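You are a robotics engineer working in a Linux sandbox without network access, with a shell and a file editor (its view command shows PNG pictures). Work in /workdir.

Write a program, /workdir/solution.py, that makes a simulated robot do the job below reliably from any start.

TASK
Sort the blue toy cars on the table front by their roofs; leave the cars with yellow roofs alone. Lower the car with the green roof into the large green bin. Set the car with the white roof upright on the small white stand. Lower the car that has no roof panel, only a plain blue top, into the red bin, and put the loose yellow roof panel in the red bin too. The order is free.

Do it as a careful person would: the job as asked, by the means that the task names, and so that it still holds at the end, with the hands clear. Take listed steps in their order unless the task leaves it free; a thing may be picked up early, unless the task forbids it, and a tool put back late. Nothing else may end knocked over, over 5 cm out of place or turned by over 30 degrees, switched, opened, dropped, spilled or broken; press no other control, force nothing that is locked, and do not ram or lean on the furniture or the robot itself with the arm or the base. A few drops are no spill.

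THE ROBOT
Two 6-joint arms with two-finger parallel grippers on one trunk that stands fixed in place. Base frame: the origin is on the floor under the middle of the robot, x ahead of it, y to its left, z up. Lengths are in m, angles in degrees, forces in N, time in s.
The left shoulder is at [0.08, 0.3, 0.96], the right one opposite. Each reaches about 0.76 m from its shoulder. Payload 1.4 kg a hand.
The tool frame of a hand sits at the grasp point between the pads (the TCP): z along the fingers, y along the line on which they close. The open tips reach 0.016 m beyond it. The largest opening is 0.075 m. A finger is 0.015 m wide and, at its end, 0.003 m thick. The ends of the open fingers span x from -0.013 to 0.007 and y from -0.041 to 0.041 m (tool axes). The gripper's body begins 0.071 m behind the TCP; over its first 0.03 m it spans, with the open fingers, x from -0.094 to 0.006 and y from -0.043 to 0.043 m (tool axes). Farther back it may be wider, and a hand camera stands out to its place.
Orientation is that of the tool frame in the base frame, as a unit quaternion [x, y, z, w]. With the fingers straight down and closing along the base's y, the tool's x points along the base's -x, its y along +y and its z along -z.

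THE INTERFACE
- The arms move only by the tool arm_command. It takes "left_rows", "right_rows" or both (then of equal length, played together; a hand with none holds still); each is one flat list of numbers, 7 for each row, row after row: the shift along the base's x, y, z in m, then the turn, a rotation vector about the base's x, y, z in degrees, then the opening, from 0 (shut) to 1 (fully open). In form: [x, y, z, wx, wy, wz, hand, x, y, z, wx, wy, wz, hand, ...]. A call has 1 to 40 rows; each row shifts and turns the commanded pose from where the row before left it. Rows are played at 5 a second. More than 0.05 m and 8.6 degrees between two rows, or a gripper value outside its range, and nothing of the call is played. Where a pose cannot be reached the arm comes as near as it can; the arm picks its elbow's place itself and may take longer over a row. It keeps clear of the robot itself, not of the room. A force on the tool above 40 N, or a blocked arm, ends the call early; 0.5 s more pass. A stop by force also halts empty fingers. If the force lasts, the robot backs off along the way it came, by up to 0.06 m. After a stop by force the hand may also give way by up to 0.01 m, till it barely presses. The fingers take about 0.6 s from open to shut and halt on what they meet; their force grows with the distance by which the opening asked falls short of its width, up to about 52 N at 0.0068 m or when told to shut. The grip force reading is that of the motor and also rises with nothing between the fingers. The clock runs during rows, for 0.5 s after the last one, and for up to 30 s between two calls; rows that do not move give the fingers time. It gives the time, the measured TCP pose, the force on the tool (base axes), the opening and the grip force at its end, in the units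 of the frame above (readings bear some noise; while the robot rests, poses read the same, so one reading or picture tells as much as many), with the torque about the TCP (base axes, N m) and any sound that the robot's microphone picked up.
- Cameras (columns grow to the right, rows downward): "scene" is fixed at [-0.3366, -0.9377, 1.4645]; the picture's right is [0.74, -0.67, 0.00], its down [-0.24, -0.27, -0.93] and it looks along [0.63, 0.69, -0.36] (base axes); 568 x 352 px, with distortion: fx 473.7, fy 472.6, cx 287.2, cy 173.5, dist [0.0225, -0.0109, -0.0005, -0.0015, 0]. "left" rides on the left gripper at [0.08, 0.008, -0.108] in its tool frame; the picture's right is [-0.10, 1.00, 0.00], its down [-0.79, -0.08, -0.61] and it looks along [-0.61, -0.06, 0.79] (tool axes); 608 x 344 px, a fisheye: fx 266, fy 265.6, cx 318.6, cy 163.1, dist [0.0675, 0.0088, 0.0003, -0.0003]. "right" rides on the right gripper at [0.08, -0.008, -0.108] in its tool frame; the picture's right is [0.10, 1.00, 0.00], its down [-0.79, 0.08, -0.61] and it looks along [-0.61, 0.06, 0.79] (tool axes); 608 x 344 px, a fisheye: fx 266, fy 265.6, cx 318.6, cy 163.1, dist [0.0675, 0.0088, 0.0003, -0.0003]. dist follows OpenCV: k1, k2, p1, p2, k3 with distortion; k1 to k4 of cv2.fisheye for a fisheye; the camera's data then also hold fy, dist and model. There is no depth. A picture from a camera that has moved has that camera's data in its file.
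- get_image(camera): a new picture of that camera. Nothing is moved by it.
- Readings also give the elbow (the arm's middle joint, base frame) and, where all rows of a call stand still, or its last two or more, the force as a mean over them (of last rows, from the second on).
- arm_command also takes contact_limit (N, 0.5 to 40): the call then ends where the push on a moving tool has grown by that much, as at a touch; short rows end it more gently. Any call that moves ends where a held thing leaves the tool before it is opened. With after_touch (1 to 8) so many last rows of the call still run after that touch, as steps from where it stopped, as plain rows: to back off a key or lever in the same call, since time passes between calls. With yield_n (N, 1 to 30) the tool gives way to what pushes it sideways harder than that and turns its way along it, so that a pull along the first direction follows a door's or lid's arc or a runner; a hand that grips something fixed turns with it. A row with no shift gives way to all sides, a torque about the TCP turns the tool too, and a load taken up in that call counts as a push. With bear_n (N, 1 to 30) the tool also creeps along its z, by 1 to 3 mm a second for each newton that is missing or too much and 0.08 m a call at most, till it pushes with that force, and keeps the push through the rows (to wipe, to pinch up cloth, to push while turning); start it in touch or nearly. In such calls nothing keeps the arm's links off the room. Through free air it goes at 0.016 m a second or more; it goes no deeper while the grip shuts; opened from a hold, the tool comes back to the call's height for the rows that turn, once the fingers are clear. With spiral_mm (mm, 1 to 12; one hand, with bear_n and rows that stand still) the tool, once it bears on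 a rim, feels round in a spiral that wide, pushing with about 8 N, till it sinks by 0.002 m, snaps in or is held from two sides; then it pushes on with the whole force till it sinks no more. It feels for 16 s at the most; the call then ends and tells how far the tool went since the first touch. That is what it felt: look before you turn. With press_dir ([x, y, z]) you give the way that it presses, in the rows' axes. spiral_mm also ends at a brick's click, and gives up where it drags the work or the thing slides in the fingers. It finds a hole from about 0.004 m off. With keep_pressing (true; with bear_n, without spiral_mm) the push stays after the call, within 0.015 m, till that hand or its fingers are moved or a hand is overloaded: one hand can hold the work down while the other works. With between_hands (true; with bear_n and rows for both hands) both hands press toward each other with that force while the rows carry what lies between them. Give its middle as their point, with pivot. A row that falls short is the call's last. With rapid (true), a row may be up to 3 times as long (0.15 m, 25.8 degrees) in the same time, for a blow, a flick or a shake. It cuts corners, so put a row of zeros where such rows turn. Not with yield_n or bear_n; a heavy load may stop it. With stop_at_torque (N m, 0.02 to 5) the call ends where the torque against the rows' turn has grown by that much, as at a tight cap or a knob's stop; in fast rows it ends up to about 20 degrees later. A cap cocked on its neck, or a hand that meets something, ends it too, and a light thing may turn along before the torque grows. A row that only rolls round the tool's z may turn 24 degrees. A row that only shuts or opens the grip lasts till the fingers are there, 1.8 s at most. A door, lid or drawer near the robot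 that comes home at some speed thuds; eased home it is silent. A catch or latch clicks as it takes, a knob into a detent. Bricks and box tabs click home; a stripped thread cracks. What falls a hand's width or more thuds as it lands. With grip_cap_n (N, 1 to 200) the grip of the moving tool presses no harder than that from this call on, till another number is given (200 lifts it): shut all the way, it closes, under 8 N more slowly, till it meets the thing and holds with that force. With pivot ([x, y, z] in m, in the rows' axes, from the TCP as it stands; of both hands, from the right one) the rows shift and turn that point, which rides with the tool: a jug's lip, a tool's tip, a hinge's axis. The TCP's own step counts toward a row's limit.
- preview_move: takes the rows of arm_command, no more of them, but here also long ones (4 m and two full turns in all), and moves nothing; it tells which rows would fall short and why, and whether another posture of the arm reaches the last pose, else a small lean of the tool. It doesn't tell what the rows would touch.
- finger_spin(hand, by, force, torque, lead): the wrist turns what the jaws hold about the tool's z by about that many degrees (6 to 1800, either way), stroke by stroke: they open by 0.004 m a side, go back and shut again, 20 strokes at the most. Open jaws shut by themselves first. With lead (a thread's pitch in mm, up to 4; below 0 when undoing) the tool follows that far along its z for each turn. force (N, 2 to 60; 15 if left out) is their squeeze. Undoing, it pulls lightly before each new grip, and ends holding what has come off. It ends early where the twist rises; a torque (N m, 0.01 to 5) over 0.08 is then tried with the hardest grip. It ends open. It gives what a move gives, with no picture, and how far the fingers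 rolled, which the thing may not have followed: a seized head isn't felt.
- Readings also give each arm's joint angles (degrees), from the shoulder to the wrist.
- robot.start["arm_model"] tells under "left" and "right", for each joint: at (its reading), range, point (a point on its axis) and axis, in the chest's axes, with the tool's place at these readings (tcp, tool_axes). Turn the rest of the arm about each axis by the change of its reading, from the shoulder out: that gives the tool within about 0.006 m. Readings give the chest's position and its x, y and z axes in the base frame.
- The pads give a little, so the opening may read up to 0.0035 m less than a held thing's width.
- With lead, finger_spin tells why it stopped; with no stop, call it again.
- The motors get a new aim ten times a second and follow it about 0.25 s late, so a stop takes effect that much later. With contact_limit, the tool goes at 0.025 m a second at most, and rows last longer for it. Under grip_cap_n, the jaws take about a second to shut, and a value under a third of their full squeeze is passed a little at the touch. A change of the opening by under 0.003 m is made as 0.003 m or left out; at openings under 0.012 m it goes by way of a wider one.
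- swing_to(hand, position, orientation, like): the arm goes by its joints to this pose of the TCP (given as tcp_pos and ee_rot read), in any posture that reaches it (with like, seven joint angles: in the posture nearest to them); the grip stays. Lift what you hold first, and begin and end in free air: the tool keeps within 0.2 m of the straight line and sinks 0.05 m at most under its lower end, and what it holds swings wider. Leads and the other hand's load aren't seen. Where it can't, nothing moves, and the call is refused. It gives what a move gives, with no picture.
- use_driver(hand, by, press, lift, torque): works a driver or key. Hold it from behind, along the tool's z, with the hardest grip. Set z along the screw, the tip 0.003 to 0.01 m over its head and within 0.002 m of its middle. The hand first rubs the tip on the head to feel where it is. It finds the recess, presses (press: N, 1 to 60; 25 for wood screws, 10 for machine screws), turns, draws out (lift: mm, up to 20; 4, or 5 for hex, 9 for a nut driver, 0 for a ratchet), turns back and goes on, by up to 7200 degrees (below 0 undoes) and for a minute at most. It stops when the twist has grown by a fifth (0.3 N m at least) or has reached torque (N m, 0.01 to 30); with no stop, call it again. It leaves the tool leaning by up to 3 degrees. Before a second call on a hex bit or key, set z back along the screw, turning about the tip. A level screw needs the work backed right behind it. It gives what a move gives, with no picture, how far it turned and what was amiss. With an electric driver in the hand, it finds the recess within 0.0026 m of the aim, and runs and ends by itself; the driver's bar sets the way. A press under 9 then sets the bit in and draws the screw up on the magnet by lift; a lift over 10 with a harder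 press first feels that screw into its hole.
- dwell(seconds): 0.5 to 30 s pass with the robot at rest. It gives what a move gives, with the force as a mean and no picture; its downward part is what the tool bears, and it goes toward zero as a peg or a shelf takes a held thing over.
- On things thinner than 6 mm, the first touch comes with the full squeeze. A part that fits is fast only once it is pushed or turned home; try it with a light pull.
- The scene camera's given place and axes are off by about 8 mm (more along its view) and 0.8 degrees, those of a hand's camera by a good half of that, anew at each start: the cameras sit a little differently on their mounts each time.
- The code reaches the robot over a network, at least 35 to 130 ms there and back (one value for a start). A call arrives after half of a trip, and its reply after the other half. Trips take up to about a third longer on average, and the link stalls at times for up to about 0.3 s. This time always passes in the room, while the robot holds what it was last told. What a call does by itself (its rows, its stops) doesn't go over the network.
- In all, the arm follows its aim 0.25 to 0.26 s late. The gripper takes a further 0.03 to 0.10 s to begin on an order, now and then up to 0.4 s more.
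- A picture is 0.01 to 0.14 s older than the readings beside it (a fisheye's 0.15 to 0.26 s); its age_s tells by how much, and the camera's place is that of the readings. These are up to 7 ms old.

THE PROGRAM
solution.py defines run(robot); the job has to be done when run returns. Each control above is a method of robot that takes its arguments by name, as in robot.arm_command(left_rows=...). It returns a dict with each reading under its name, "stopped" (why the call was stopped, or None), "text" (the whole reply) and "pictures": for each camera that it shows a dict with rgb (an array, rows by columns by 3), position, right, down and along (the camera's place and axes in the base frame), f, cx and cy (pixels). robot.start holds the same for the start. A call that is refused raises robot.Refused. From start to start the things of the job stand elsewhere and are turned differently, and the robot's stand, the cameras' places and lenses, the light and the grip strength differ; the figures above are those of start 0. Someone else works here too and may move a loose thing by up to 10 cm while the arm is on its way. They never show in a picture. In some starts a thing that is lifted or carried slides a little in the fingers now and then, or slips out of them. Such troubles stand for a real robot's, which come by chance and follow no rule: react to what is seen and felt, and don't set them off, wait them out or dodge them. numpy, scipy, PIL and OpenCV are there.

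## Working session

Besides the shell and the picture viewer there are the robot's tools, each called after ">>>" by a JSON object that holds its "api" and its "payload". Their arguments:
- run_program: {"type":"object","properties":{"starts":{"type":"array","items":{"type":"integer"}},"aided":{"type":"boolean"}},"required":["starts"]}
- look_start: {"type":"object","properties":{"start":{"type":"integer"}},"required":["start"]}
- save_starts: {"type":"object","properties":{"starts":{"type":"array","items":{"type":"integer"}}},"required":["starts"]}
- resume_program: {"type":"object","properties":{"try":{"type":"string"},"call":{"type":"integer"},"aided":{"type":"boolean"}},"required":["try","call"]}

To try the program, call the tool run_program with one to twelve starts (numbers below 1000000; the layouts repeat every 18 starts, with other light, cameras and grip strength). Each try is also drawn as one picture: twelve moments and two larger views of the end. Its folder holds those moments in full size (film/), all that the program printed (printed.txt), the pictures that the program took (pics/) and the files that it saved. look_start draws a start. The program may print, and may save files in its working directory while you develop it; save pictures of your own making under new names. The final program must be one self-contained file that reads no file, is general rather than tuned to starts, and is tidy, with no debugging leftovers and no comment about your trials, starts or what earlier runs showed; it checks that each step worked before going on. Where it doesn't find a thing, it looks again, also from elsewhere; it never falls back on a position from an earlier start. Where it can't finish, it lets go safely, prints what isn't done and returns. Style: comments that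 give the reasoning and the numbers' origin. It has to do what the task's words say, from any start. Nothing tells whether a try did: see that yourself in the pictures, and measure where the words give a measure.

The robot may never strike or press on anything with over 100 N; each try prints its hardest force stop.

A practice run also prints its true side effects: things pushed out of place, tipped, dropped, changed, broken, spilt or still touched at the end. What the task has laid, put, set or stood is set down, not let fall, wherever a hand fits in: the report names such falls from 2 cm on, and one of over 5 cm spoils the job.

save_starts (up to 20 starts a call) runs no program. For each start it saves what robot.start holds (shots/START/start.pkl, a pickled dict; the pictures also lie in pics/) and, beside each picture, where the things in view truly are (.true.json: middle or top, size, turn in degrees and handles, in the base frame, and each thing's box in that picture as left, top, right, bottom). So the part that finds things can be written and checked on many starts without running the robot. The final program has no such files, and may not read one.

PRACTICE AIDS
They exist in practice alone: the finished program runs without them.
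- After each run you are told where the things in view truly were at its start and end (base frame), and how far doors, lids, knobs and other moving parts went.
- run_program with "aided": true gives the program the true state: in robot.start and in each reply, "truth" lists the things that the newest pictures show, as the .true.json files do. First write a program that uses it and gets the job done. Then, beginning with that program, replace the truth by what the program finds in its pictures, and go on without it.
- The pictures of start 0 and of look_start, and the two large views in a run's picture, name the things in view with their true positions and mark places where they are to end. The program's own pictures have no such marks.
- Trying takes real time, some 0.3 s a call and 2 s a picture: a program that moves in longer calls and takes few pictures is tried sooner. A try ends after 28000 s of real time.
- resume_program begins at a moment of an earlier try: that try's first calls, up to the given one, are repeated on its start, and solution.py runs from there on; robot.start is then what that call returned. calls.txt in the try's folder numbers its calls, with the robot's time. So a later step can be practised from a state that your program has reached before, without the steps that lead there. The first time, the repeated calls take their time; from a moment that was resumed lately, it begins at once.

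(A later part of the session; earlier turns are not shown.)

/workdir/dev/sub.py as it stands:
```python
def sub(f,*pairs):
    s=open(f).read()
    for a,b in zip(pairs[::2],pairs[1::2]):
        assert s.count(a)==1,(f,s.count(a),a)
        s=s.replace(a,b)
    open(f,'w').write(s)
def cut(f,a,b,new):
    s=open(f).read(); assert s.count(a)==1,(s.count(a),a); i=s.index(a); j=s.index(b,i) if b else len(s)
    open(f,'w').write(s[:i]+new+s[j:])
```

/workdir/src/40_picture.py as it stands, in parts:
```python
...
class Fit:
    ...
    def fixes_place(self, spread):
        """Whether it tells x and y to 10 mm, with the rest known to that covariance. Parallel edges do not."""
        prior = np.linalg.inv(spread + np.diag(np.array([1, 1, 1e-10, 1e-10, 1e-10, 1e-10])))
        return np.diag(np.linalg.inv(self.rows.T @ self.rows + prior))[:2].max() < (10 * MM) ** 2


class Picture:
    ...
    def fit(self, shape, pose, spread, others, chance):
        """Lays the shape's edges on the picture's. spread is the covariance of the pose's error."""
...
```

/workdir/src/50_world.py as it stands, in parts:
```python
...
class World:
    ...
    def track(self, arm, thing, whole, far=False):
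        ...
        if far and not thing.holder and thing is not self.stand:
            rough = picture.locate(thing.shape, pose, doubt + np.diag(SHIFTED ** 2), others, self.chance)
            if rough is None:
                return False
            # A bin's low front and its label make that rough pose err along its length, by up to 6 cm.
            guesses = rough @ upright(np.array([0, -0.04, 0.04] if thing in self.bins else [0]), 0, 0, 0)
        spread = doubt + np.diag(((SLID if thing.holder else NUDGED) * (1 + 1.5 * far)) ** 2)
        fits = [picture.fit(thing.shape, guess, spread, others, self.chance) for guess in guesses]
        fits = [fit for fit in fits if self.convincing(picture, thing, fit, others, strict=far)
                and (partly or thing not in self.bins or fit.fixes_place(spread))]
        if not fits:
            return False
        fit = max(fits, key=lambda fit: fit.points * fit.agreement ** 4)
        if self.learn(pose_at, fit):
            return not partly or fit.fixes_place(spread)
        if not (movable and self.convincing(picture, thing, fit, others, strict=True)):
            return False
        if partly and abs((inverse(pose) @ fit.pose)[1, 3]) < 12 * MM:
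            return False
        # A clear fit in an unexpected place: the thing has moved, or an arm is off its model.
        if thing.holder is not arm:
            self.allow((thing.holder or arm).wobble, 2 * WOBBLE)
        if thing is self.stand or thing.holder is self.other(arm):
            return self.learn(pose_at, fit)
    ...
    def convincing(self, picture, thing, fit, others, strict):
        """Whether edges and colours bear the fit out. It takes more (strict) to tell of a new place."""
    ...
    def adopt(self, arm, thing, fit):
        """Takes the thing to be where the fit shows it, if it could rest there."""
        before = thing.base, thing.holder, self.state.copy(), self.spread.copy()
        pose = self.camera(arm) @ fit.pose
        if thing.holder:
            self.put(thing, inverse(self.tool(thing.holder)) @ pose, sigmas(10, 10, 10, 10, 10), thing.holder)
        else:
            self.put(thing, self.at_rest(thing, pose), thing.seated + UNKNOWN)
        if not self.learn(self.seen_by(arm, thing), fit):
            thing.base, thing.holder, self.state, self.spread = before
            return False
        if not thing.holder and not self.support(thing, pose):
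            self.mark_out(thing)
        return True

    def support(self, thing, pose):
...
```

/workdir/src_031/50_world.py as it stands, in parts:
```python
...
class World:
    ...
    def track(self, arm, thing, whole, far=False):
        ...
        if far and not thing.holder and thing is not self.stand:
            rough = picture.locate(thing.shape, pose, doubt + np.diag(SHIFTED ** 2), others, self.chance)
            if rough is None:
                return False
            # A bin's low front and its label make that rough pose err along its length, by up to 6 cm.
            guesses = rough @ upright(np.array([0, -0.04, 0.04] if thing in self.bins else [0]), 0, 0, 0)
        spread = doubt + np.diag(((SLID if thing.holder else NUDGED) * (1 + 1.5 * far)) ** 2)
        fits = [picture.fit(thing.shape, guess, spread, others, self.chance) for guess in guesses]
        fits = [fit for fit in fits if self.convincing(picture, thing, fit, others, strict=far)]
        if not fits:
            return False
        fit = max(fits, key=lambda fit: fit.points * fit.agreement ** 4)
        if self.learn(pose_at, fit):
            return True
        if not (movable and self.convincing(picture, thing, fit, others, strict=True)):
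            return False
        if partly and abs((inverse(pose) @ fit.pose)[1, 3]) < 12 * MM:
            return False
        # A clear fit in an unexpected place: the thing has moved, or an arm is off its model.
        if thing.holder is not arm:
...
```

View /workdir/v/a.png

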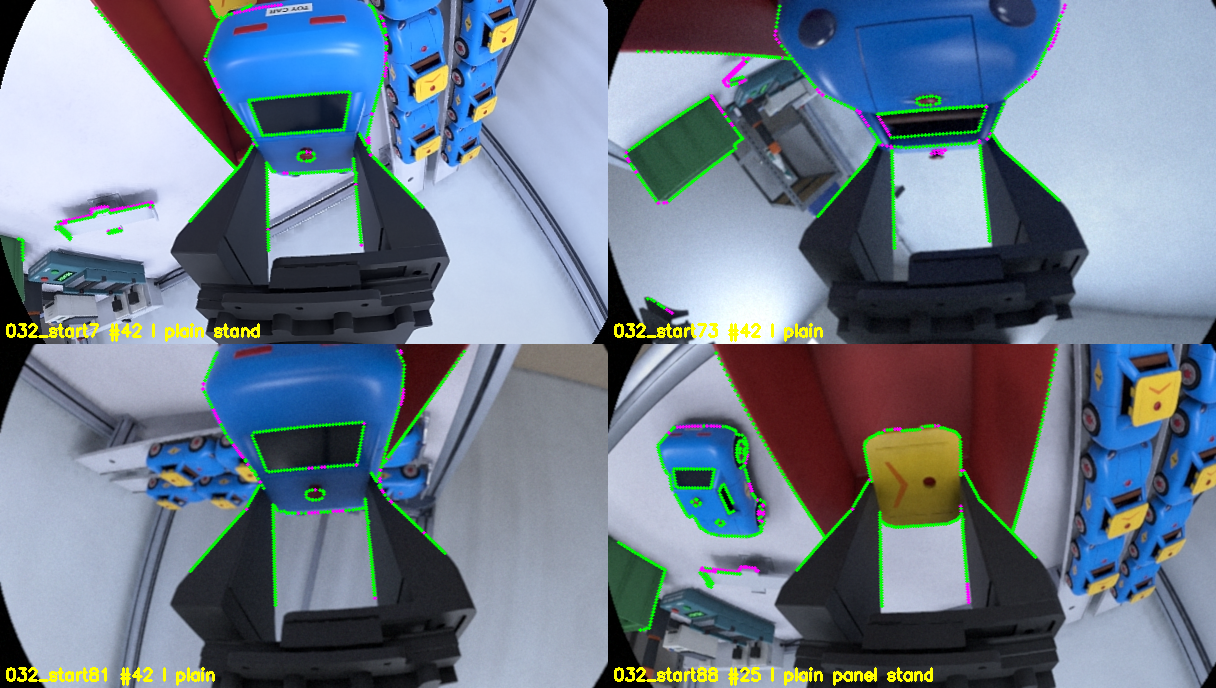

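```bash
cd /workdir; export OMP_NUM_THREADS=1; python - <<'E'
import sys; sys.path.insert(0,'dev')
from sub import *
sub('src/50_world.py','''            return not partly or fit.fixes_place(spread)
''','''            return True
''','''        fits = [fit for fit in fits if self.convincing(picture, thing, fit, others, strict=far)
                and (partly or thing not in self.bins or fit.fixes_place(spread))]
''','''        fits = [fit for fit in fits if self.convincing(picture, thing, fit, others, strict=far)]
        if whole and thing in self.bins:
            fits = [fit for fit in fits if fit.fixes_place(spread)]
''')
E
./build.sh; diff -r src_031 src
```

```text
1833 solution.py
diff -r src_031/40_picture.py src/40_picture.py
16a17,21
>     def fixes_place(self, spread):
>         """Whether it tells x and y to 10 mm, with the rest known to that covariance. Parallel edges do not."""
>         prior = np.linalg.inv(spread + np.diag(np.array([1, 1, 1e-10, 1e-10, 1e-10, 1e-10])))
>         return np.diag(np.linalg.inv(self.rows.T @ self.rows + prior))[:2].max() < (10 * MM) ** 2
> 
diff -r src_031/50_world.py src/50_world.py
252a253,254
>         if whole and thing in self.bins:
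>             fits = [fit for fit in fits if fit.fixes_place(spread)]
diff -r src_031/80_job.py src/80_job.py
216c216,217
<         """The bin may have been moved meanwhile. Unless it has just shown in its place, the other hand looks."""
---
>         """The bin may have been moved meanwhile. Unless it has just shown in its place, the other hand looks,
>         from so far aside that the ends of a side wall show."""
219c220
<             self.go(helper, Room(world, helper).viewpoint(world.pose(home)[:3, 3], 0.4), 1.5)
---
>             self.go(helper, Room(world, helper).viewpoint(world.pose(home)[:3, 3], 0.4, aside=0.25), 1.5)
```

>>> {"api": "run_program", "payload": {"starts": [89,90,91,92,93,94,95,96,97,98,99,100], "aided": true}}

```text
start 89: the program ran to its end; ended at 292 s after 157 calls; force stops 0; side effects: none; picture: runs/033_start89/film.png
truly, at the start (base frame, m): toy car middle [0.475, -0.045, 0.885], turned -90.0 degrees; good parts bin middle [0.505, -0.2, 0.912], turned -90.0 degrees; toy car middle [0.475, -0.37, 0.885], turned -90.0 degrees; car stand top [0.687, 0.092, 0.888], turned -35.0 degrees; toy car middle [0.488, 0.174, 0.885], turned -99.0 degrees; reject bin middle [0.537, 0.418, 0.912], turned -24.0 degrees; car roof middle [0.488, 0.11, 0.853], turned -90.0 degrees; front left wheel middle [0.426, -0.407, 0.867], turned to 0.0 degrees (shut 0.0, open 360.0); front right wheel middle [0.426, -0.333, 0.867], turned to 0.0 degrees (shut 0.0, open 360.0); car roof middle [0.492, -0.37, 0.911], turned -90.0 degrees; front left wheel middle [0.434, 0.145, 0.867], turned to 0.3 degrees (shut 0.0, open 360.0); rear left wheel middle [0.526, -0.407, 0.867], turned to 0.0 degrees (shut 0.0, open 360.0); roof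 screw middle [0.512, 0.17, 0.912], turned -99.0 degrees; rear left wheel middle [0.533, 0.129, 0.867], turned to 0.3 degrees (shut 0.0, open 360.0); front left wheel middle [0.426, -0.082, 0.867], turned to 0.0 degrees (shut 0.0, open 360.0); front right wheel middle [0.426, -0.008, 0.867], turned to 0.0 degrees (shut 0.0, open 360.0)
truly, at the end (base frame, m): toy car middle [0.505, -0.204, 0.889], turned -97.0 degrees; good parts bin middle [0.505, -0.2, 0.912], turned -90.0 degrees; toy car middle [0.688, 0.089, 0.915], turned -37.0 degrees; toy car middle [0.55, 0.424, 0.889], turned -28.0 degrees; reject bin middle [0.539, 0.417, 0.912], turned -24.0 degrees; front left wheel middle [0.452, -0.235, 0.871], turned to 1.9 degrees (shut 0.0, open 360.0); car roof middle [0.522, -0.207, 0.915], turned -97.0 degrees; bonnet screw middle [0.535, 0.395, 0.897], turned -28.0 degrees; rear left wheel middle [0.551, -0.247, 0.871], turned to -0.4 degrees (shut 0.0, open 360.0); roof screw middle [0.562, 0.445, 0.916], turned -28.0 degrees; front left wheel middle [0.559, 0.363, 0.871], turned to 10.5 degrees (shut 0.0, open 360.0); spare screw middle [0.62, -0.326, 0.858], turned 10.0 degrees
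truly, parts that move: front left wheel turns from 0 (shut) to 360 (open) degrees: 0 at the start, 0 to 0 on the way, 0 at the end; front right wheel turns from 0 (shut) to 360 (open) degrees: 0 at the start, 0 to 0 on the way, 0 at the end; front left wheel turns from 0 (shut) to 360 (open) degrees: 0.3 at the start, 0.3 to 0.3 on the way, 0.3 at the end; rear left wheel turns from 0 (shut) to 360 (open) degrees: 0 at the start, 0 to 0 on the way, 0 at the end; rear left wheel turns from 0 (shut) to 360 (open) degrees: 0.3 at the start, 0.3 to 0.3 on the way, 0.3 at the end; front left wheel turns from 0 (shut) to 360 (open) degrees: 0 at the start, 0 to 0.7 on the way, 0.7 at the end; front right wheel turns from 0 (shut) to 360 (open) degrees: 0 at the start, 0 to 0 on the way, 0 at the end; front right wheel turns from 0 (shut) to 360 (open) degrees: 0 at the start, -3 to 23.1 on the way, -3 at the end
Done: the car with the green roof has been set down in its place, the green bin
Done: the loose yellow roof panel has been set down in its place, the red bin
Done: the car with no roof panel has been set down in its place, the red bin
Done: the car with the white roof has been set down in its place, the white stand

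start 90: the program ran to its end; ended at 346 s after 199 calls; force stops 0; side effects: none; picture: runs/033_start90/film.png
truly, at the start (base frame, m): toy car middle [0.475, -0.095, 0.885], turned -90.0 degrees; good parts bin middle [0.505, -0.25, 0.912], turned -90.0 degrees; toy car middle [0.475, -0.42, 0.885], turned -90.0 degrees; car stand top [0.687, 0.042, 0.888], turned -35.0 degrees; toy car middle [0.508, 0.109, 0.885], turned -114.0 degrees; reject bin middle [0.487, 0.335, 0.912], turned -81.0 degrees; car roof middle [0.492, 0.057, 0.853], turned -91.0 degrees; front left wheel middle [0.426, -0.457, 0.867], turned to 0.0 degrees (shut 0.0, open 360.0); car roof middle [0.492, -0.42, 0.911], turned -90.0 degrees; front left wheel middle [0.448, 0.096, 0.867], turned to 40.8 degrees (shut 0.0, open 360.0); rear left wheel middle [0.526, -0.457, 0.867], turned to 0.0 degrees (shut 0.0, open 360.0); front left wheel middle [0.473, 0.575, 0.878], turned to 0.1 degrees (shut 0.0, open 360.0); rear left wheel middle [0.539, 0.054, 0.867], turned to 12.1 degrees (shut 0.0, open 360.0); car roof middle [0.532, 0.611, 0.933], turned -90.0 degrees; toy car middle [0.519, 0.612, 0.904], turned -90.0 degrees; rear left wheel middle [0.572, 0.574, 0.894], turned to 0.1 degrees (shut 0.0, open 360.0)
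truly, at the end (base frame, m): toy car middle [0.555, -0.242, 0.889], turned -96.0 degrees; good parts bin middle [0.556, -0.238, 0.912], turned -90.0 degrees; toy car middle [0.687, 0.04, 0.915], turned -36.0 degrees; car stand top [0.687, 0.042, 0.888], turned -35.0 degrees; reject bin middle [0.487, 0.335, 0.912], turned -81.0 degrees; front left wheel middle [0.502, -0.273, 0.871], turned to 186.3 degrees (shut 0.0, open 360.0); car roof middle [0.572, -0.244, 0.915], turned -96.0 degrees; spare screw middle [0.62, -0.376, 0.858], turned 10.0 degrees; car roof middle [0.532, 0.611, 0.933], turned -90.0 degrees
truly, parts that move: front left wheel turns from 0 (shut) to 360 (open) degrees: 0 at the start, 0 to 0 on the way, 0 at the end; front left wheel turns from 0 (shut) to 360 (open) degrees: 40.8 at the start, 40.8 to 40.8 on the way, 40.8 at the end; rear left wheel turns from 0 (shut) to 360 (open) degrees: 0 at the start, 0 to 0 on the way, 0 at the end; front left wheel turns from 0 (shut) to 360 (open) degrees: 0.1 at the start, 0.1 to 0.1 on the way, 0.1 at the end; rear left wheel turns from 0 (shut) to 360 (open) degrees: 12.1 at the start, 12.1 to 12.1 on the way, 12.1 at the end; rear left wheel turns from 0 (shut) to 360 (open) degrees: 0.1 at the start, 0.1 to 0.1 on the way, 0.1 at the end; rear left wheel turns from 0 (shut) to 360 (open) degrees: 0 at the start, -11 to 12.1 on the way, -11 at the end; front left wheel turns from 0 (shut) to 360 (open) degrees: 0 at the start, 0 to 0 on the way, 0 at the end
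the right arm was stopped: stopped in row 5 (right hand): the held thing left the tool; the commanded pose is now the measured one
Done: the car with the green roof has been set down in its place, the green bin
Done: the loose yellow roof panel has been set down in its place, the red bin
Done: the car with no roof panel has been set down in its place, the red bin
Done: the car with the white roof has been set down in its place, the white stand

start 91: the program ran to its end; ended at 428 s after 204 calls; force stops 0; side effects: none; picture: runs/033_start91/film.png
truly, at the start (base frame, m): toy car middle [0.575, -0.095, 0.885], turned -90.0 degrees; good parts bin middle [0.604, -0.255, 0.912], turned 90.0 degrees; toy car middle [0.575, -0.42, 0.885], turned -90.0 degrees; car stand top [0.787, 0.042, 0.888], turned -35.0 degrees; toy car middle [0.561, 0.118, 0.888], turned -24.0 degrees; reject bin middle [0.682, 0.392, 0.912], turned 44.0 degrees; car roof middle [0.588, 0.06, 0.853], turned -90.0 degrees; rear right wheel middle [0.548, 0.179, 0.867], turned to -4.7 degrees (shut 0.0, open 360.0); roof screw middle [0.572, 0.142, 0.914], turned -24.0 degrees; front right wheel middle [0.507, 0.088, 0.873], turned to -0.7 degrees (shut 0.0, open 360.0); bonnet screw middle [0.548, 0.089, 0.899], turned -24.0 degrees; rear left wheel middle [0.615, 0.149, 0.867], turned to -0.9 degrees (shut 0.0, open 360.0); front left wheel middle [0.526, -0.457, 0.867], turned to 0.0 degrees (shut 0.0, open 360.0); front left wheel middle [0.574, 0.058, 0.873], turned to 11.6 degrees (shut 0.0, open 360.0); car roof middle [0.592, -0.42, 0.911], turned -90.0 degrees; bonnet screw middle [0.542, -0.095, 0.893], turned -90.0 degrees
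truly, at the end (base frame, m): toy car middle [0.587, -0.266, 0.889], turned -87.0 degrees; good parts bin middle [0.604, -0.255, 0.912], turned 90.0 degrees; toy car middle [0.784, 0.044, 0.915], turned -34.0 degrees; car stand top [0.787, 0.042, 0.888], turned -35.0 degrees; toy car middle [0.671, 0.407, 0.889], turned -128.0 degrees; reject bin middle [0.681, 0.393, 0.912], turned 44.0 degrees; car roof middle [0.744, 0.36, 0.857], turned -31.0 degrees; car roof middle [0.605, -0.265, 0.915], turned -87.0 degrees
truly, parts that move: rear right wheel turns from 0 (shut) to 360 (open) degrees: -4.7 at the start, -36.7 to 0 on the way, -36.5 at the end; front right wheel turns from 0 (shut) to 360 (open) degrees: -0.7 at the start, -3.6 to 31.3 on the way, 31.3 at the end; rear left wheel turns from 0 (shut) to 360 (open) degrees: -0.9 at the start, -5.4 to 0.3 on the way, -2.1 at the end; front left wheel turns from 0 (shut) to 360 (open) degrees: 0 at the start, 0 to 0 on the way, 0 at the end; front left wheel turns from 0 (shut) to 360 (open) degrees: 11.6 at the start, 11.6 to 11.6 on the way, 11.6 at the end; front left wheel turns from 0 (shut) to 360 (open) degrees: 0 at the start, -28.4 to 11.6 on the way, 4.6 at the end; rear right wheel turns from 0 (shut) to 360 (open) degrees: 0 at the start, 0 to 0 on the way, 0 at the end; rear right wheel turns from 0 (shut) to 360 (open) degrees: -4.7 at the start, -4.7 to -4.7 on the way, -4.7 at the end
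the right arm was stopped: stopped in row 28 (right hand): the held thing left the tool; the commanded pose is now the measured one
Done: the car with the green roof has been set down in its place, the green bin
Done: the loose yellow roof panel has been set down in its place, the red bin
Done: the car with no roof panel has been set down in its place, the red bin
Done: the car with the white roof has been set down in its place, the white stand

start 92: the program ran to its end; ended at 302 s after 161 calls; force stops 0; side effects: none; picture: runs/033_start92/film.png
truly, at the start (base frame, m): toy car middle [0.475, -0.095, 0.885], turned -90.0 degrees; good parts bin middle [0.505, -0.25, 0.912], turned -90.0 degrees; toy car middle [0.475, -0.42, 0.885], turned -90.0 degrees; car stand top [0.687, 0.042, 0.888], turned -35.0 degrees; toy car middle [0.49, 0.113, 0.885], turned -82.0 degrees; reject bin middle [0.498, 0.354, 0.912], turned 15.0 degrees; car roof middle [0.488, 0.06, 0.853], turned -88.0 degrees; front left wheel middle [0.426, -0.457, 0.867], turned to 0.0 degrees (shut 0.0, open 360.0); front right wheel middle [0.436, 0.142, 0.867], turned to -69.4 degrees (shut 0.0, open 360.0); car roof middle [0.492, -0.42, 0.911], turned -90.0 degrees; roof screw middle [0.499, -0.42, 0.912], turned -90.0 degrees; front left wheel middle [0.447, 0.069, 0.867], turned to -69.5 degrees (shut 0.0, open 360.0); rear left wheel middle [0.526, -0.457, 0.867], turned to 0.0 degrees (shut 0.0, open 360.0); front left wheel middle [0.473, 0.575, 0.878], turned to 0.1 degrees (shut 0.0, open 360.0); rear left wheel middle [0.546, 0.083, 0.867], turned to -118.0 degrees (shut 0.0, open 360.0); car roof middle [0.532, 0.611, 0.933], turned -90.0 degrees
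truly, at the end (base frame, m): toy car middle [0.505, -0.245, 0.889], turned -83.0 degrees; good parts bin middle [0.505, -0.25, 0.912], turned -90.0 degrees; toy car middle [0.687, 0.039, 0.915], turned -36.0 degrees; toy car middle [0.514, 0.337, 0.889], turned -159.0 degrees; reject bin middle [0.501, 0.355, 0.912], turned 15.0 degrees; car roof middle [0.522, -0.243, 0.915], turned -83.0 degrees; front left wheel middle [0.462, 0.37, 0.871], turned to -73.3 degrees (shut 0.0, open 360.0); roof screw middle [0.522, 0.315, 0.916], turned -159.0 degrees; bonnet screw middle [0.502, 0.368, 0.897], turned -159.0 degrees; rear left wheel middle [0.498, 0.277, 0.871], turned to -162.5 degrees (shut 0.0, open 360.0); spare screw middle [0.62, -0.376, 0.858], turned 10.0 degrees
truly, parts that move: front left wheel turns from 0 (shut) to 360 (open) degrees: 0 at the start, 0 to 0 on the way, 0 at the end; front right wheel turns from 0 (shut) to 360 (open) degrees: -69.4 at the start, -70.4 to 4.8 on the way, -1.6 at the end; front left wheel turns from 0 (shut) to 360 (open) degrees: -69.5 at the start, -70.5 to -69.5 on the way, -70.5 at the end; rear left wheel turns from 0 (shut) to 360 (open) degrees: 0 at the start, 0 to 0 on the way, 0 at the end; front left wheel turns from 0 (shut) to 360 (open) degrees: 0.1 at the start, 0.1 to 0.1 on the way, 0.1 at the end; rear left wheel turns from 0 (shut) to 360 (open) degrees: -118 at the start, -118 to -118 on the way, -118 at the end; rear left wheel turns from 0 (shut) to 360 (open) degrees: 0 at the start, -162.6 to 0.3 on the way, -162.5 at the end; front left wheel turns from 0 (shut) to 360 (open) degrees: 0 at the start, 0 to 1.9 on the way, 1.9 at the end
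Done: the car with the green roof has been set down in its place, the green bin
Done: the loose yellow roof panel has been set down in its place, the red bin
Done: the car with no roof panel has been set down in its place, the red bin
Done: the car with the white roof has been set down in its place, the white stand

start 93: the program ran to its end; ended at 365 s after 215 calls; force stops 0; side effects: none; picture: runs/033_start93/film.png
truly, at the start (base frame, m): toy car middle [0.475, -0.095, 0.885], turned -90.0 degrees; good parts bin middle [0.505, -0.25, 0.912], turned -90.0 degrees; toy car middle [0.475, -0.42, 0.885], turned -90.0 degrees; car stand top [0.687, 0.042, 0.888], turned -35.0 degrees; toy car middle [0.47, 0.161, 0.885], turned -43.0 degrees; reject bin middle [0.512, 0.415, 0.912], turned -150.0 degrees; car roof middle [0.488, 0.06, 0.853], turned -90.0 degrees; front right wheel middle [0.41, 0.151, 0.867], turned to 0.3 degrees (shut 0.0, open 360.0); rear right wheel middle [0.478, 0.223, 0.867], turned to 0.3 degrees (shut 0.0, open 360.0); front left wheel middle [0.426, -0.457, 0.867], turned to 0.0 degrees (shut 0.0, open 360.0); car roof middle [0.492, -0.42, 0.911], turned -90.0 degrees; front left wheel middle [0.463, 0.1, 0.867], turned to 0.3 degrees (shut 0.0, open 360.0); rear left wheel middle [0.532, 0.173, 0.867], turned to 0.3 degrees (shut 0.0, open 360.0); front left wheel middle [0.473, 0.575, 0.878], turned to 0.1 degrees (shut 0.0, open 360.0); car roof middle [0.532, 0.611, 0.933], turned -90.0 degrees; toy car middle [0.519, 0.612, 0.904], turned -90.0 degrees
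truly, at the end (base frame, m): toy car middle [0.507, -0.255, 0.889], turned -96.0 degrees; good parts bin middle [0.505, -0.25, 0.912], turned -90.0 degrees; toy car middle [0.686, 0.04, 0.915], turned -36.0 degrees; toy car middle [0.528, 0.407, 0.889], turned -146.0 degrees; reject bin middle [0.512, 0.415, 0.912], turned -150.0 degrees; front left wheel middle [0.454, -0.287, 0.871], turned to -146.0 degrees (shut 0.0, open 360.0); car roof middle [0.524, -0.257, 0.915], turned -96.0 degrees; bonnet screw middle [0.51, 0.435, 0.897], turned -146.0 degrees; rear left wheel middle [0.554, -0.297, 0.871], turned to -253.9 degrees (shut 0.0, open 360.0); bonnet screw middle [0.485, 0.612, 0.907], turned -90.0 degrees; car roof middle [0.532, 0.611, 0.933], turned -90.0 degrees
truly, parts that move: front right wheel turns from 0 (shut) to 360 (open) degrees: 0.3 at the start, -175.2 to 43.5 on the way, -163.2 at the end; rear right wheel turns from 0 (shut) to 360 (open) degrees: 0.3 at the start, -252.2 to 1.1 on the way, -252.1 at the end; front left wheel turns from 0 (shut) to 360 (open) degrees: 0 at the start, 0 to 0 on the way, 0 at the end; front left wheel turns from 0 (shut) to 360 (open) degrees: 0.3 at the start, -0.3 to 0.3 on the way, -0.3 at the end; rear left wheel turns from 0 (shut) to 360 (open) degrees: 0.3 at the start, -253.9 to 0.3 on the way, -253.9 at the end; front left wheel turns from 0 (shut) to 360 (open) degrees: 0.1 at the start, 0.1 to 0.1 on the way, 0.1 at the end; front left wheel turns from 0 (shut) to 360 (open) degrees: 0 at the start, 0 to 0 on the way, 0 at the end; front right wheel turns from 0 (shut) to 360 (open) degrees: 0.3 at the start, -1.1 to 0.3 on the way, -1.1 at the end
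the right arm was stopped: stopped in row 4 (right hand): the held thing left the tool; the commanded pose is now the measured one
the right arm was stopped: stopped in row 4 (right hand): the held thing left the tool; the commanded pose is now the measured one
Done: the car with the green roof has been set down in its place, the green bin
Done: the loose yellow roof panel has been set down in its place, the red bin
Done: the car with no roof panel has been set down in its place, the red bin
Done: the car with the white roof has been set down in its place, the white stand

start 94: the program ran to its end; ended at 310 s after 162 calls; force stops 0; side effects: none; picture: runs/033_start94/film.png
truly, at the start (base frame, m): toy car middle [0.475, -0.095, 0.885], turned -90.0 degrees; good parts bin middle [0.505, -0.25, 0.912], turned -90.0 degrees; toy car middle [0.475, -0.42, 0.885], turned -90.0 degrees; car stand top [0.687, 0.042, 0.888], turned -35.0 degrees; toy car middle [0.481, 0.142, 0.885], turned 5.0 degrees; reject bin middle [0.474, 0.431, 0.912], turned 1.0 degrees; car roof middle [0.488, 0.06, 0.853], turned -90.0 degrees; rear right wheel middle [0.44, 0.189, 0.867], turned to 0.4 degrees (shut 0.0, open 360.0); front left wheel middle [0.426, -0.457, 0.867], turned to 0.0 degrees (shut 0.0, open 360.0); rear left wheel middle [0.513, 0.196, 0.867], turned to 0.4 degrees (shut 0.0, open 360.0); car roof middle [0.492, -0.42, 0.911], turned -90.0 degrees; front right wheel middle [0.449, 0.089, 0.867], turned to 0.4 degrees (shut 0.0, open 360.0); rear left wheel middle [0.526, -0.457, 0.867], turned to 0.0 degrees (shut 0.0, open 360.0); front left wheel middle [0.522, 0.096, 0.867], turned to 0.4 degrees (shut 0.0, open 360.0);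 car roof middle [0.532, 0.611, 0.933], turned -90.0 degrees; toy car middle [0.519, 0.612, 0.904], turned -90.0 degrees
truly, at the end (base frame, m): toy car middle [0.496, -0.246, 0.889], turned -82.0 degrees; good parts bin middle [0.505, -0.25, 0.912], turned -90.0 degrees; toy car middle [0.686, 0.04, 0.915], turned -35.0 degrees; car stand top [0.687, 0.042, 0.888], turned -35.0 degrees; toy car middle [0.479, 0.437, 0.889], turned 179.0 degrees; reject bin middle [0.474, 0.431, 0.912], turned 1.0 degrees; car roof middle [0.513, -0.244, 0.915], turned -82.0 degrees; spare screw middle [0.62, -0.376, 0.858], turned 10.0 degrees; car roof middle [0.532, 0.611, 0.933], turned -90.0 degrees
truly, parts that move: rear right wheel turns from 0 (shut) to 360 (open) degrees: 0.4 at the start, -3.1 to 13.1 on the way, -0 at the end; front left wheel turns from 0 (shut) to 360 (open) degrees: 0 at the start, 0 to 0 on the way, 0 at the end; rear left wheel turns from 0 (shut) to 360 (open) degrees: 0.4 at the start, 0.4 to 0.4 on the way, 0.4 at the end; front right wheel turns from 0 (shut) to 360 (open) degrees: 0.4 at the start, -0.8 to 22.2 on the way, -0.5 at the end; rear left wheel turns from 0 (shut) to 360 (open) degrees: 0 at the start, 0 to 0 on the way, 0 at the end; front left wheel turns from 0 (shut) to 360 (open) degrees: 0.4 at the start, 0.4 to 0.4 on the way, 0.4 at the end; front left wheel turns from 0 (shut) to 360 (open) degrees: 0 at the start, 0 to 0 on the way, 0 at the end; front right wheel turns from 0 (shut) to 360 (open) degrees: 0.4 at the start, 0.4 to 0.8 on the way, 0.8 at the end
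Done: the car with the green roof has been set down in its place, the green bin
Done: the loose yellow roof panel has been set down in its place, the red bin
Done: the car with no roof panel has been set down in its place, the red bin
Done: the car with the white roof has been set down in its place, the white stand

start 95: the program ran to its end; ended at 311 s after 167 calls; force stops 0; side effects: none; picture: runs/033_start95/film.png
truly, at the start (base frame, m): toy car middle [0.475, -0.095, 0.885], turned -90.0 degrees; good parts bin middle [0.505, -0.25, 0.912], turned -90.0 degrees; toy car middle [0.475, -0.42, 0.885], turned -90.0 degrees; car stand top [0.687, 0.042, 0.888], turned -35.0 degrees; toy car middle [0.53, 0.109, 0.885], turned 67.0 degrees; reject bin middle [0.543, 0.399, 0.912], turned -170.0 degrees; car roof middle [0.491, 0.057, 0.853], turned -92.0 degrees; front left wheel middle [0.426, -0.457, 0.867], turned to 0.0 degrees (shut 0.0, open 360.0); car roof middle [0.492, -0.42, 0.911], turned -90.0 degrees; rear right wheel middle [0.469, 0.096, 0.867], turned to 154.0 degrees (shut 0.0, open 360.0); rear left wheel middle [0.526, -0.457, 0.867], turned to 0.0 degrees (shut 0.0, open 360.0); front left wheel middle [0.473, 0.575, 0.878], turned to 0.1 degrees (shut 0.0, open 360.0); front right wheel middle [0.561, 0.056, 0.867], turned to 210.2 degrees (shut 0.0, open 360.0); car roof middle [0.532, 0.611, 0.933], turned -90.0 degrees; toy car middle [0.519, 0.612, 0.904], turned -90.0 degrees; rear left wheel middle [0.572, 0.574, 0.894], turned to 0.1 degrees (shut 0.0, open 360.0)
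truly, at the end (base frame, m): toy car middle [0.505, -0.243, 0.889], turned -84.0 degrees; good parts bin middle [0.505, -0.25, 0.912], turned -90.0 degrees; toy car middle [0.686, 0.042, 0.915], turned -35.0 degrees; car stand top [0.687, 0.042, 0.888], turned -35.0 degrees; reject bin middle [0.501, 0.427, 0.912], turned -170.0 degrees; car roof middle [0.523, -0.241, 0.915], turned -84.0 degrees; car roof middle [0.532, 0.611, 0.933], turned -90.0 degrees
truly, parts that move: front left wheel turns from 0 (shut) to 360 (open) degrees: 0 at the start, 0 to 0 on the way, 0 at the end; rear right wheel turns from 0 (shut) to 360 (open) degrees: 154 at the start, -6.4 to 164.4 on the way, 132.4 at the end; rear left wheel turns from 0 (shut) to 360 (open) degrees: 0 at the start, 0 to 0 on the way, 0 at the end; front left wheel turns from 0 (shut) to 360 (open) degrees: 0.1 at the start, 0.1 to 0.1 on the way, 0.1 at the end; front right wheel turns from 0 (shut) to 360 (open) degrees: 210.2 at the start, -4.7 to 227.9 on the way, 207 at the end; rear left wheel turns from 0 (shut) to 360 (open) degrees: 0.1 at the start, 0.1 to 0.1 on the way, 0.1 at the end; rear left wheel turns from 0 (shut) to 360 (open) degrees: 0 at the start, 0 to 191.1 on the way, -0 at the end; front left wheel turns from 0 (shut) to 360 (open) degrees: 0 at the start, 0 to 0 on the way, 0 at the end
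Done: the car with the green roof has been set down in its place, the green bin
Done: the loose yellow roof panel has been set down in its place, the red bin
Done: the car with no roof panel has been set down in its place, the red bin
Done: the car with the white roof has been set down in its place, the white stand

start 96: the program ran to its end; ended at 322 s after 169 calls; force stops 0; side effects: none; picture: runs/033_start96/film.png
truly, at the start (base frame, m): toy car middle [0.425, -0.095, 0.885], turned -90.0 degrees; good parts bin middle [0.455, -0.25, 0.912], turned -90.0 degrees; toy car middle [0.425, -0.42, 0.885], turned -90.0 degrees; car stand top [0.637, 0.042, 0.888], turned -35.0 degrees; toy car middle [0.415, 0.104, 0.888], turned -25.0 degrees; reject bin middle [0.529, 0.346, 0.912], turned 69.0 degrees; car roof middle [0.437, 0.06, 0.853], turned -90.0 degrees; front left wheel middle [0.376, -0.457, 0.867], turned to 0.0 degrees (shut 0.0, open 360.0); rear right wheel middle [0.403, 0.165, 0.867], turned to 2.9 degrees (shut 0.0, open 360.0); car roof middle [0.442, -0.42, 0.911], turned -90.0 degrees; front right wheel middle [0.361, 0.075, 0.873], turned to 0.1 degrees (shut 0.0, open 360.0); rear left wheel middle [0.47, 0.134, 0.867], turned to -0.1 degrees (shut 0.0, open 360.0); rear left wheel middle [0.476, -0.457, 0.867], turned to 0.0 degrees (shut 0.0, open 360.0); front left wheel middle [0.427, 0.043, 0.873], turned to 6.9 degrees (shut 0.0, open 360.0); front left wheel middle [0.423, 0.575, 0.878], turned to 0.1 degrees (shut 0.0, open 360.0); bonnet screw middle [0.435, 0.612, 0.907], turned -90.0 degrees
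truly, at the end (base frame, m): toy car middle [0.454, -0.246, 0.889], turned -84.0 degrees; good parts bin middle [0.455, -0.25, 0.912], turned -90.0 degrees; toy car middle [0.639, 0.038, 0.915], turned -36.0 degrees; car stand top [0.637, 0.042, 0.888], turned -35.0 degrees; toy car middle [0.497, 0.302, 0.889], turned 65.0 degrees; reject bin middle [0.507, 0.297, 0.912], turned 70.0 degrees; front left wheel middle [0.41, -0.288, 0.871], turned to 15.2 degrees (shut 0.0, open 360.0); car roof middle [0.472, -0.244, 0.915], turned -84.0 degrees; front left wheel middle [0.423, 0.575, 0.878], turned to 0.1 degrees (shut 0.0, open 360.0); spare screw middle [0.57, -0.376, 0.858], turned 10.0 degrees; car roof middle [0.482, 0.611, 0.933], turned -90.0 degrees; direction switch middle [0.666, -0.415, 1.039], slid to -0.005 (shut -0.005, open 0.005); spare screw middle [0.58, -0.388, 0.859], turned -55.0 degrees; spare screw middle [0.589, -0.375, 0.858], turned -70.0 degrees; spare screw middle [0.58, -0.406, 0.858], turned -130.0 degrees; parts tray middle [0.582, -0.4, 0.862], turned -92.0 degrees
truly, parts that move: front left wheel turns from 0 (shut) to 360 (open) degrees: 0 at the start, 0 to 0 on the way, 0 at the end; rear right wheel turns from 0 (shut) to 360 (open) degrees: 2.9 at the start, -10 to 8.3 on the way, -0.6 at the end; front right wheel turns from 0 (shut) to 360 (open) degrees: 0.1 at the start, -0.2 to 3.7 on the way, 0.1 at the end; rear left wheel turns from 0 (shut) to 360 (open) degrees: -0.1 at the start, -0.1 to -0.1 on the way, -0.1 at the end; rear left wheel turns from 0 (shut) to 360 (open) degrees: 0 at the start, 0 to 0 on the way, 0 at the end; front left wheel turns from 0 (shut) to 360 (open) degrees: 6.9 at the start, 6.9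 to 6.9 on the way, 6.9 at the end; front left wheel turns from 0 (shut) to 360 (open) degrees: 0.1 at the start, 0.1 to 0.1 on the way, 0.1 at the end; front left wheel turns from 0 (shut) to 360 (open) degrees: 0 at the start, -1.9 to 15.2 on the way, -1.9 at the end
Done: the car with the green roof has been set down in its place, the green bin
Done: the loose yellow roof panel has been set down in its place, the red bin
Done: the car with no roof panel has been set down in its place, the red bin
Done: the car with the white roof has been set down in its place, the white stand

start 97: the program ran to its end; ended at 319 s after 175 calls; force stops 0; side effects: none; picture: runs/033_start97/film.png
truly, at the start (base frame, m): toy car middle [0.475, -0.045, 0.885], turned -90.0 degrees; good parts bin middle [0.505, -0.2, 0.912], turned -90.0 degrees; toy car middle [0.475, -0.37, 0.885], turned -90.0 degrees; car stand top [0.687, 0.092, 0.888], turned -35.0 degrees; toy car middle [0.414, 0.157, 0.885], turned 116.0 degrees; reject bin middle [0.527, 0.476, 0.912], turned -97.0 degrees; car roof middle [0.487, 0.108, 0.853], turned -88.0 degrees; front left wheel middle [0.442, 0.211, 0.867], turned to -281.5 degrees (shut 0.0, open 360.0); bonnet screw middle [0.444, 0.171, 0.893], turned 116.0 degrees; rear left wheel middle [0.352, 0.167, 0.867], turned to -270.3 degrees (shut 0.0, open 360.0); front left wheel middle [0.426, -0.407, 0.867], turned to 0.0 degrees (shut 0.0, open 360.0); roof screw middle [0.393, 0.146, 0.912], turned 116.0 degrees; front right wheel middle [0.475, 0.145, 0.867], turned to -255.5 degrees (shut 0.0, open 360.0); rear right wheel middle [0.385, 0.101, 0.867], turned to -304.7 degrees (shut 0.0, open 360.0);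 car roof middle [0.492, -0.37, 0.911], turned -90.0 degrees; rear left wheel middle [0.526, -0.407, 0.867], turned to 0.0 degrees (shut 0.0, open 360.0)
truly, at the end (base frame, m): toy car middle [0.508, -0.205, 0.889], turned -97.0 degrees; good parts bin middle [0.505, -0.2, 0.912], turned -90.0 degrees; toy car middle [0.689, 0.091, 0.915], turned -35.0 degrees; reject bin middle [0.527, 0.475, 0.912], turned -97.0 degrees; front left wheel middle [0.455, -0.236, 0.871], turned to 3.3 degrees (shut 0.0, open 360.0); car roof middle [0.525, -0.207, 0.915], turned -97.0 degrees; rear left wheel middle [0.554, -0.248, 0.871], turned to 0.7 degrees (shut 0.0, open 360.0); spare screw middle [0.62, -0.326, 0.858], turned 10.0 degrees
truly, parts that move: front left wheel turns from 0 (shut) to 360 (open) degrees: -281.5 at the start, -281.5 to -281.5 on the way, -281.5 at the end; rear left wheel turns from 0 (shut) to 360 (open) degrees: -270.3 at the start, -270.3 to -270.3 on the way, -270.3 at the end; front left wheel turns from 0 (shut) to 360 (open) degrees: 0 at the start, 0 to 0 on the way, 0 at the end; front right wheel turns from 0 (shut) to 360 (open) degrees: -255.5 at the start, -255.5 to 8.3 on the way, -3.1 at the end; rear right wheel turns from 0 (shut) to 360 (open) degrees: -304.7 at the start, -2981.5 to 0 on the way, -2973.2 at the end; rear left wheel turns from 0 (shut) to 360 (open) degrees: 0 at the start, 0 to 0 on the way, 0 at the end; front left wheel turns from 0 (shut) to 360 (open) degrees: 0 at the start, 0 to 0 on the way, 0 at the end; rear left wheel turns from 0 (shut) to 360 (open) degrees: -270.3 at the start, -279.1 to 0.7 on the way, 0.7 at the end
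Done: the car with the green roof has been set down in its place, the green bin
Done: the loose yellow roof panel has been set down in its place, the red bin
Done: the car with no roof panel has been set down in its place, the red bin
Done: the car with the white roof has been set down in its place, the white stand

start 98: the program ran to its end; ended at 286 s after 148 calls; force stops 0; side effects: none; picture: runs/033_start98/film.png
truly, at the start (base frame, m): toy car middle [0.475, -0.145, 0.885], turned -90.0 degrees; good parts bin middle [0.507, -0.294, 0.912], turned -89.0 degrees; toy car middle [0.475, -0.47, 0.885], turned -90.0 degrees; car stand top [0.687, -0.008, 0.888], turned -35.0 degrees; toy car middle [0.483, 0.137, 0.885], turned -92.0 degrees; reject bin middle [0.472, 0.352, 0.912], turned -13.0 degrees; car roof middle [0.488, 0.01, 0.853], turned -90.0 degrees; front left wheel middle [0.426, -0.182, 0.867], turned to 0.0 degrees (shut 0.0, open 360.0); car roof middle [0.492, -0.145, 0.911], turned -90.0 degrees; car roof middle [0.492, -0.47, 0.911], turned -90.0 degrees; rear right wheel middle [0.526, -0.108, 0.867], turned to 0.0 degrees (shut 0.0, open 360.0); front right wheel middle [0.426, -0.108, 0.867], turned to 0.0 degrees (shut 0.0, open 360.0); parts tray middle [0.632, -0.45, 0.862], turned -92.0 degrees; rear left wheel middle [0.526, -0.507, 0.867], turned to 0.0 degrees (shut 0.0, open 360.0); front left wheel middle [0.426, -0.507, 0.867], turned to 0.0 degrees (shut 0.0, open 360.0); start button middle [0.719, -0.285, 0.887], slid to -0.0 (shut 0.0, open 0.003)
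truly, at the end (base frame, m): toy car middle [0.504, -0.29, 0.889], turned -82.0 degrees; good parts bin middle [0.507, -0.294, 0.912], turned -89.0 degrees; toy car middle [0.689, -0.009, 0.915], turned -36.0 degrees; car stand top [0.687, -0.008, 0.888], turned -35.0 degrees; toy car middle [0.48, 0.351, 0.889], turned 172.0 degrees; reject bin middle [0.473, 0.352, 0.912], turned -13.0 degrees; car roof middle [0.522, -0.288, 0.915], turned -82.0 degrees; rear right wheel middle [0.509, 0.295, 0.871], turned to 25.9 degrees (shut 0.0, open 360.0); front right wheel middle [0.523, 0.394, 0.871], turned to 34.6 degrees (shut 0.0, open 360.0); toy car middle [0.519, 0.562, 0.904], turned -90.0 degrees
truly, parts that move: front left wheel turns from 0 (shut) to 360 (open) degrees: 0 at the start, 0 to 0.9 on the way, 0.9 at the end; rear right wheel turns from 0 (shut) to 360 (open) degrees: 0 at the start, -3.3 to 25.9 on the way, 25.9 at the end; front right wheel turns from 0 (shut) to 360 (open) degrees: 0 at the start, -12.6 to 34.6 on the way, 34.6 at the end; rear left wheel turns from 0 (shut) to 360 (open) degrees: 0 at the start, -9.8 to 11.8 on the way, 11.8 at the end; front left wheel turns from 0 (shut) to 360 (open) degrees: 0 at the start, 0 to 0.4 on the way, 0.4 at the end; start button slides from 0 (shut) to 3 (open) mm: -0 at the start, -0 to -0 on the way, -0 at the end; front right wheel turns from 0 (shut) to 360 (open) degrees: 0.3 at the start, 0.3 to 0.3 on the way, 0.3 at the end; front right wheel turns from 0 (shut) to 360 (open) degrees: 0 at the start, 0 to 0 on the way, 0 at the end
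Done: the car with the green roof has been set down in its place, the green bin
Done: the loose yellow roof panel has been set down in its place, the red bin
Done: the car with no roof panel has been set down in its place, the red bin
Done: the car with the white roof has been set down in its place, the white stand

start 99: the program ran to its end; ended at 496 s after 250 calls; force stops 0; side effects: none; picture: runs/033_start99/film.png
truly, at the start (base frame, m): toy car middle [0.425, -0.095, 0.885], turned -90.0 degrees; good parts bin middle [0.49, -0.243, 0.912], turned 85.0 degrees; toy car middle [0.425, -0.42, 0.885], turned -90.0 degrees; car stand top [0.637, 0.042, 0.888], turned -35.0 degrees; toy car middle [0.441, 0.133, 0.885], turned 81.0 degrees; reject bin middle [0.482, 0.4, 0.912], turned 163.0 degrees; car roof middle [0.438, 0.06, 0.853], turned -90.0 degrees; front right wheel middle [0.376, -0.383, 0.867], turned to 0.0 degrees (shut 0.0, open 360.0); front left wheel middle [0.376, -0.457, 0.867], turned to 0.0 degrees (shut 0.0, open 360.0); car roof middle [0.442, -0.42, 0.911], turned -90.0 degrees; rear left wheel middle [0.476, -0.457, 0.867], turned to 0.0 degrees (shut 0.0, open 360.0); front left wheel middle [0.376, -0.132, 0.867], turned to 0.0 degrees (shut 0.0, open 360.0); spare screw middle [0.57, -0.376, 0.858], turned 10.0 degrees; spare screw middle [0.58, -0.388, 0.859], turned -55.0 degrees; spare screw middle [0.58, -0.406, 0.858], turned -130.0 degrees; parts tray middle [0.582, -0.4, 0.862], turned -92.0 degrees
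truly, at the end (base frame, m): toy car middle [0.497, -0.248, 0.889], turned -102.0 degrees; good parts bin middle [0.49, -0.243, 0.912], turned 85.0 degrees; toy car middle [0.638, 0.042, 0.915], turned -35.0 degrees; car stand top [0.637, 0.042, 0.888], turned -35.0 degrees; reject bin middle [0.482, 0.4, 0.912], turned 163.0 degrees; car roof middle [0.514, -0.252, 0.915], turned -102.0 degrees; rear left wheel middle [0.539, -0.295, 0.871], turned to -231.0 degrees (shut 0.0, open 360.0); front left wheel middle [0.423, 0.575, 0.878], turned to 0.1 degrees (shut 0.0, open 360.0); spare screw middle [0.57, -0.376, 0.858], turned 10.0 degrees; spare screw middle [0.58, -0.388, 0.859], turned -55.0 degrees; direction switch middle [0.666, -0.415, 1.039], slid to -0.005 (shut -0.005, open 0.005); spare screw middle [0.589, -0.375, 0.858], turned -70.0 degrees; spare screw middle [0.58, -0.406, 0.858], turned -130.0 degrees; parts tray middle [0.582, -0.4, 0.862], turned -92.0 degrees; car roof middle [0.482, 0.611, 0.933], turned -90.0 degrees; spare screw middle [0.594, -0.388, 0.858], turned 15.0 degrees
truly, parts that move: front right wheel turns from 0 (shut) to 360 (open) degrees: 0 at the start, -4.9 to 20.1 on the way, 11.8 at the end; front left wheel turns from 0 (shut) to 360 (open) degrees: 0 at the start, 0 to 0 on the way, 0 at the end; rear left wheel turns from 0 (shut) to 360 (open) degrees: 0 at the start, -231 to 3.6 on the way, -231 at the end; front left wheel turns from 0 (shut) to 360 (open) degrees: 0 at the start, 0 to 0 on the way, 0 at the end; rear right wheel turns from 0 (shut) to 360 (open) degrees: 0.3 at the start, -77.7 to 3.2 on the way, -12.3 at the end; front right wheel turns from 0 (shut) to 360 (open) degrees: 0 at the start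, 0 to 0 on the way, 0 at the end; rear left wheel turns from 0 (shut) to 360 (open) degrees: 0.3 at the start, 0.3 to 0.3 on the way, 0.3 at the end; rear left wheel turns from 0 (shut) to 360 (open) degrees: 0 at the start, 0 to 0 on the way, 0 at the end
the right arm was stopped: stopped in row 6 (right hand): the held thing left the tool; the commanded pose is now the measured one
the right arm was stopped: stopped in row 5 (right hand): the held thing left the tool; the commanded pose is now the measured one
the right arm was stopped: stopped in row 4 (right hand): the held thing left the tool; the commanded pose is now the measured one
Done: the car with the green roof has been set down in its place, the green bin
Done: the loose yellow roof panel has been set down in its place, the red bin
Done: the car with no roof panel has been set down in its place, the red bin
Done: the car with the white roof has been set down in its place, the white stand

start 100: the program ran to its end; ended at 292 s after 159 calls; force stops 0; side effects: none; picture: runs/033_start100/film.png
truly, at the start (base frame, m): toy car middle [0.475, -0.095, 0.885], turned -90.0 degrees; good parts bin middle [0.505, -0.25, 0.912], turned -90.0 degrees; toy car middle [0.475, -0.42, 0.885], turned -90.0 degrees; car stand top [0.687, 0.042, 0.888], turned -35.0 degrees; toy car middle [0.479, 0.158, 0.885], turned 54.0 degrees; reject bin middle [0.593, 0.416, 0.912], turned -69.0 degrees; car roof middle [0.486, 0.058, 0.853], turned -90.0 degrees; rear right wheel middle [0.416, 0.158, 0.867], turned to -20.0 degrees (shut 0.0, open 360.0); front left wheel middle [0.426, -0.457, 0.867], turned to 0.0 degrees (shut 0.0, open 360.0); car roof middle [0.492, -0.42, 0.911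], turned -90.0 degrees; front right wheel middle [0.498, 0.1, 0.867], turned to -24.7 degrees (shut 0.0, open 360.0); rear left wheel middle [0.526, -0.457, 0.867], turned to 0.0 degrees (shut 0.0, open 360.0); front left wheel middle [0.473, 0.575, 0.878], turned to 0.1 degrees (shut 0.0, open 360.0); bonnet screw middle [0.485, 0.612, 0.907], turned -90.0 degrees; car roof middle [0.532, 0.611, 0.933], turned -90.0 degrees; toy car middle [0.519, 0.612, 0.904], turned -90.0 degrees
truly, at the end (base frame, m): toy car middle [0.502, -0.244, 0.889], turned -84.0 degrees; good parts bin middle [0.505, -0.25, 0.912], turned -90.0 degrees; toy car middle [0.687, 0.039, 0.915], turned -36.0 degrees; car stand top [0.687, 0.042, 0.888], turned -35.0 degrees; toy car middle [0.607, 0.42, 0.889], turned 104.0 degrees; reject bin middle [0.593, 0.415, 0.912], turned -69.0 degrees; car roof middle [0.52, -0.243, 0.915], turned -84.0 degrees; front left wheel middle [0.473, 0.575, 0.878], turned to 0.1 degrees (shut 0.0, open 360.0); spare screw middle [0.62, -0.376, 0.858], turned 10.0 degrees; car roof middle [0.532, 0.611, 0.933], turned -90.0 degrees
truly, parts that move: rear right wheel turns from 0 (shut) to 360 (open) degrees: -20 at the start, -20.6 to 0.4 on the way, -17.6 at the end; front left wheel turns from 0 (shut) to 360 (open) degrees: 0 at the start, 0 to 0 on the way, 0 at the end; front right wheel turns from 0 (shut) to 360 (open) degrees: -24.7 at the start, -24.7 to 9.3 on the way, -1.9 at the end; rear left wheel turns from 0 (shut) to 360 (open) degrees: 0 at the start, -20.7 to 0.3 on the way, -0 at the end; front left wheel turns from 0 (shut) to 360 (open) degrees: 0.1 at the start, 0.1 to 0.1 on the way, 0.1 at the end; front left wheel turns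 from 0 (shut) to 360 (open) degrees: 0 at the start, 0 to 0 on the way, 0 at the end; front right wheel turns from 0 (shut) to 360 (open) degrees: 0 at the start, 0 to 0.2 on the way, 0.2 at the end; front right wheel turns from 0 (shut) to 360 (open) degrees: -24.7 at the start, -24.7 to -24.7 on the way, -24.7 at the end
Done: the car with the green roof has been set down in its place, the green bin
Done: the loose yellow roof panel has been set down in its place, the red bin
Done: the car with no roof panel has been set down in its place, the red bin
Done: the car with the white roof has been set down in its place, the white stand
```

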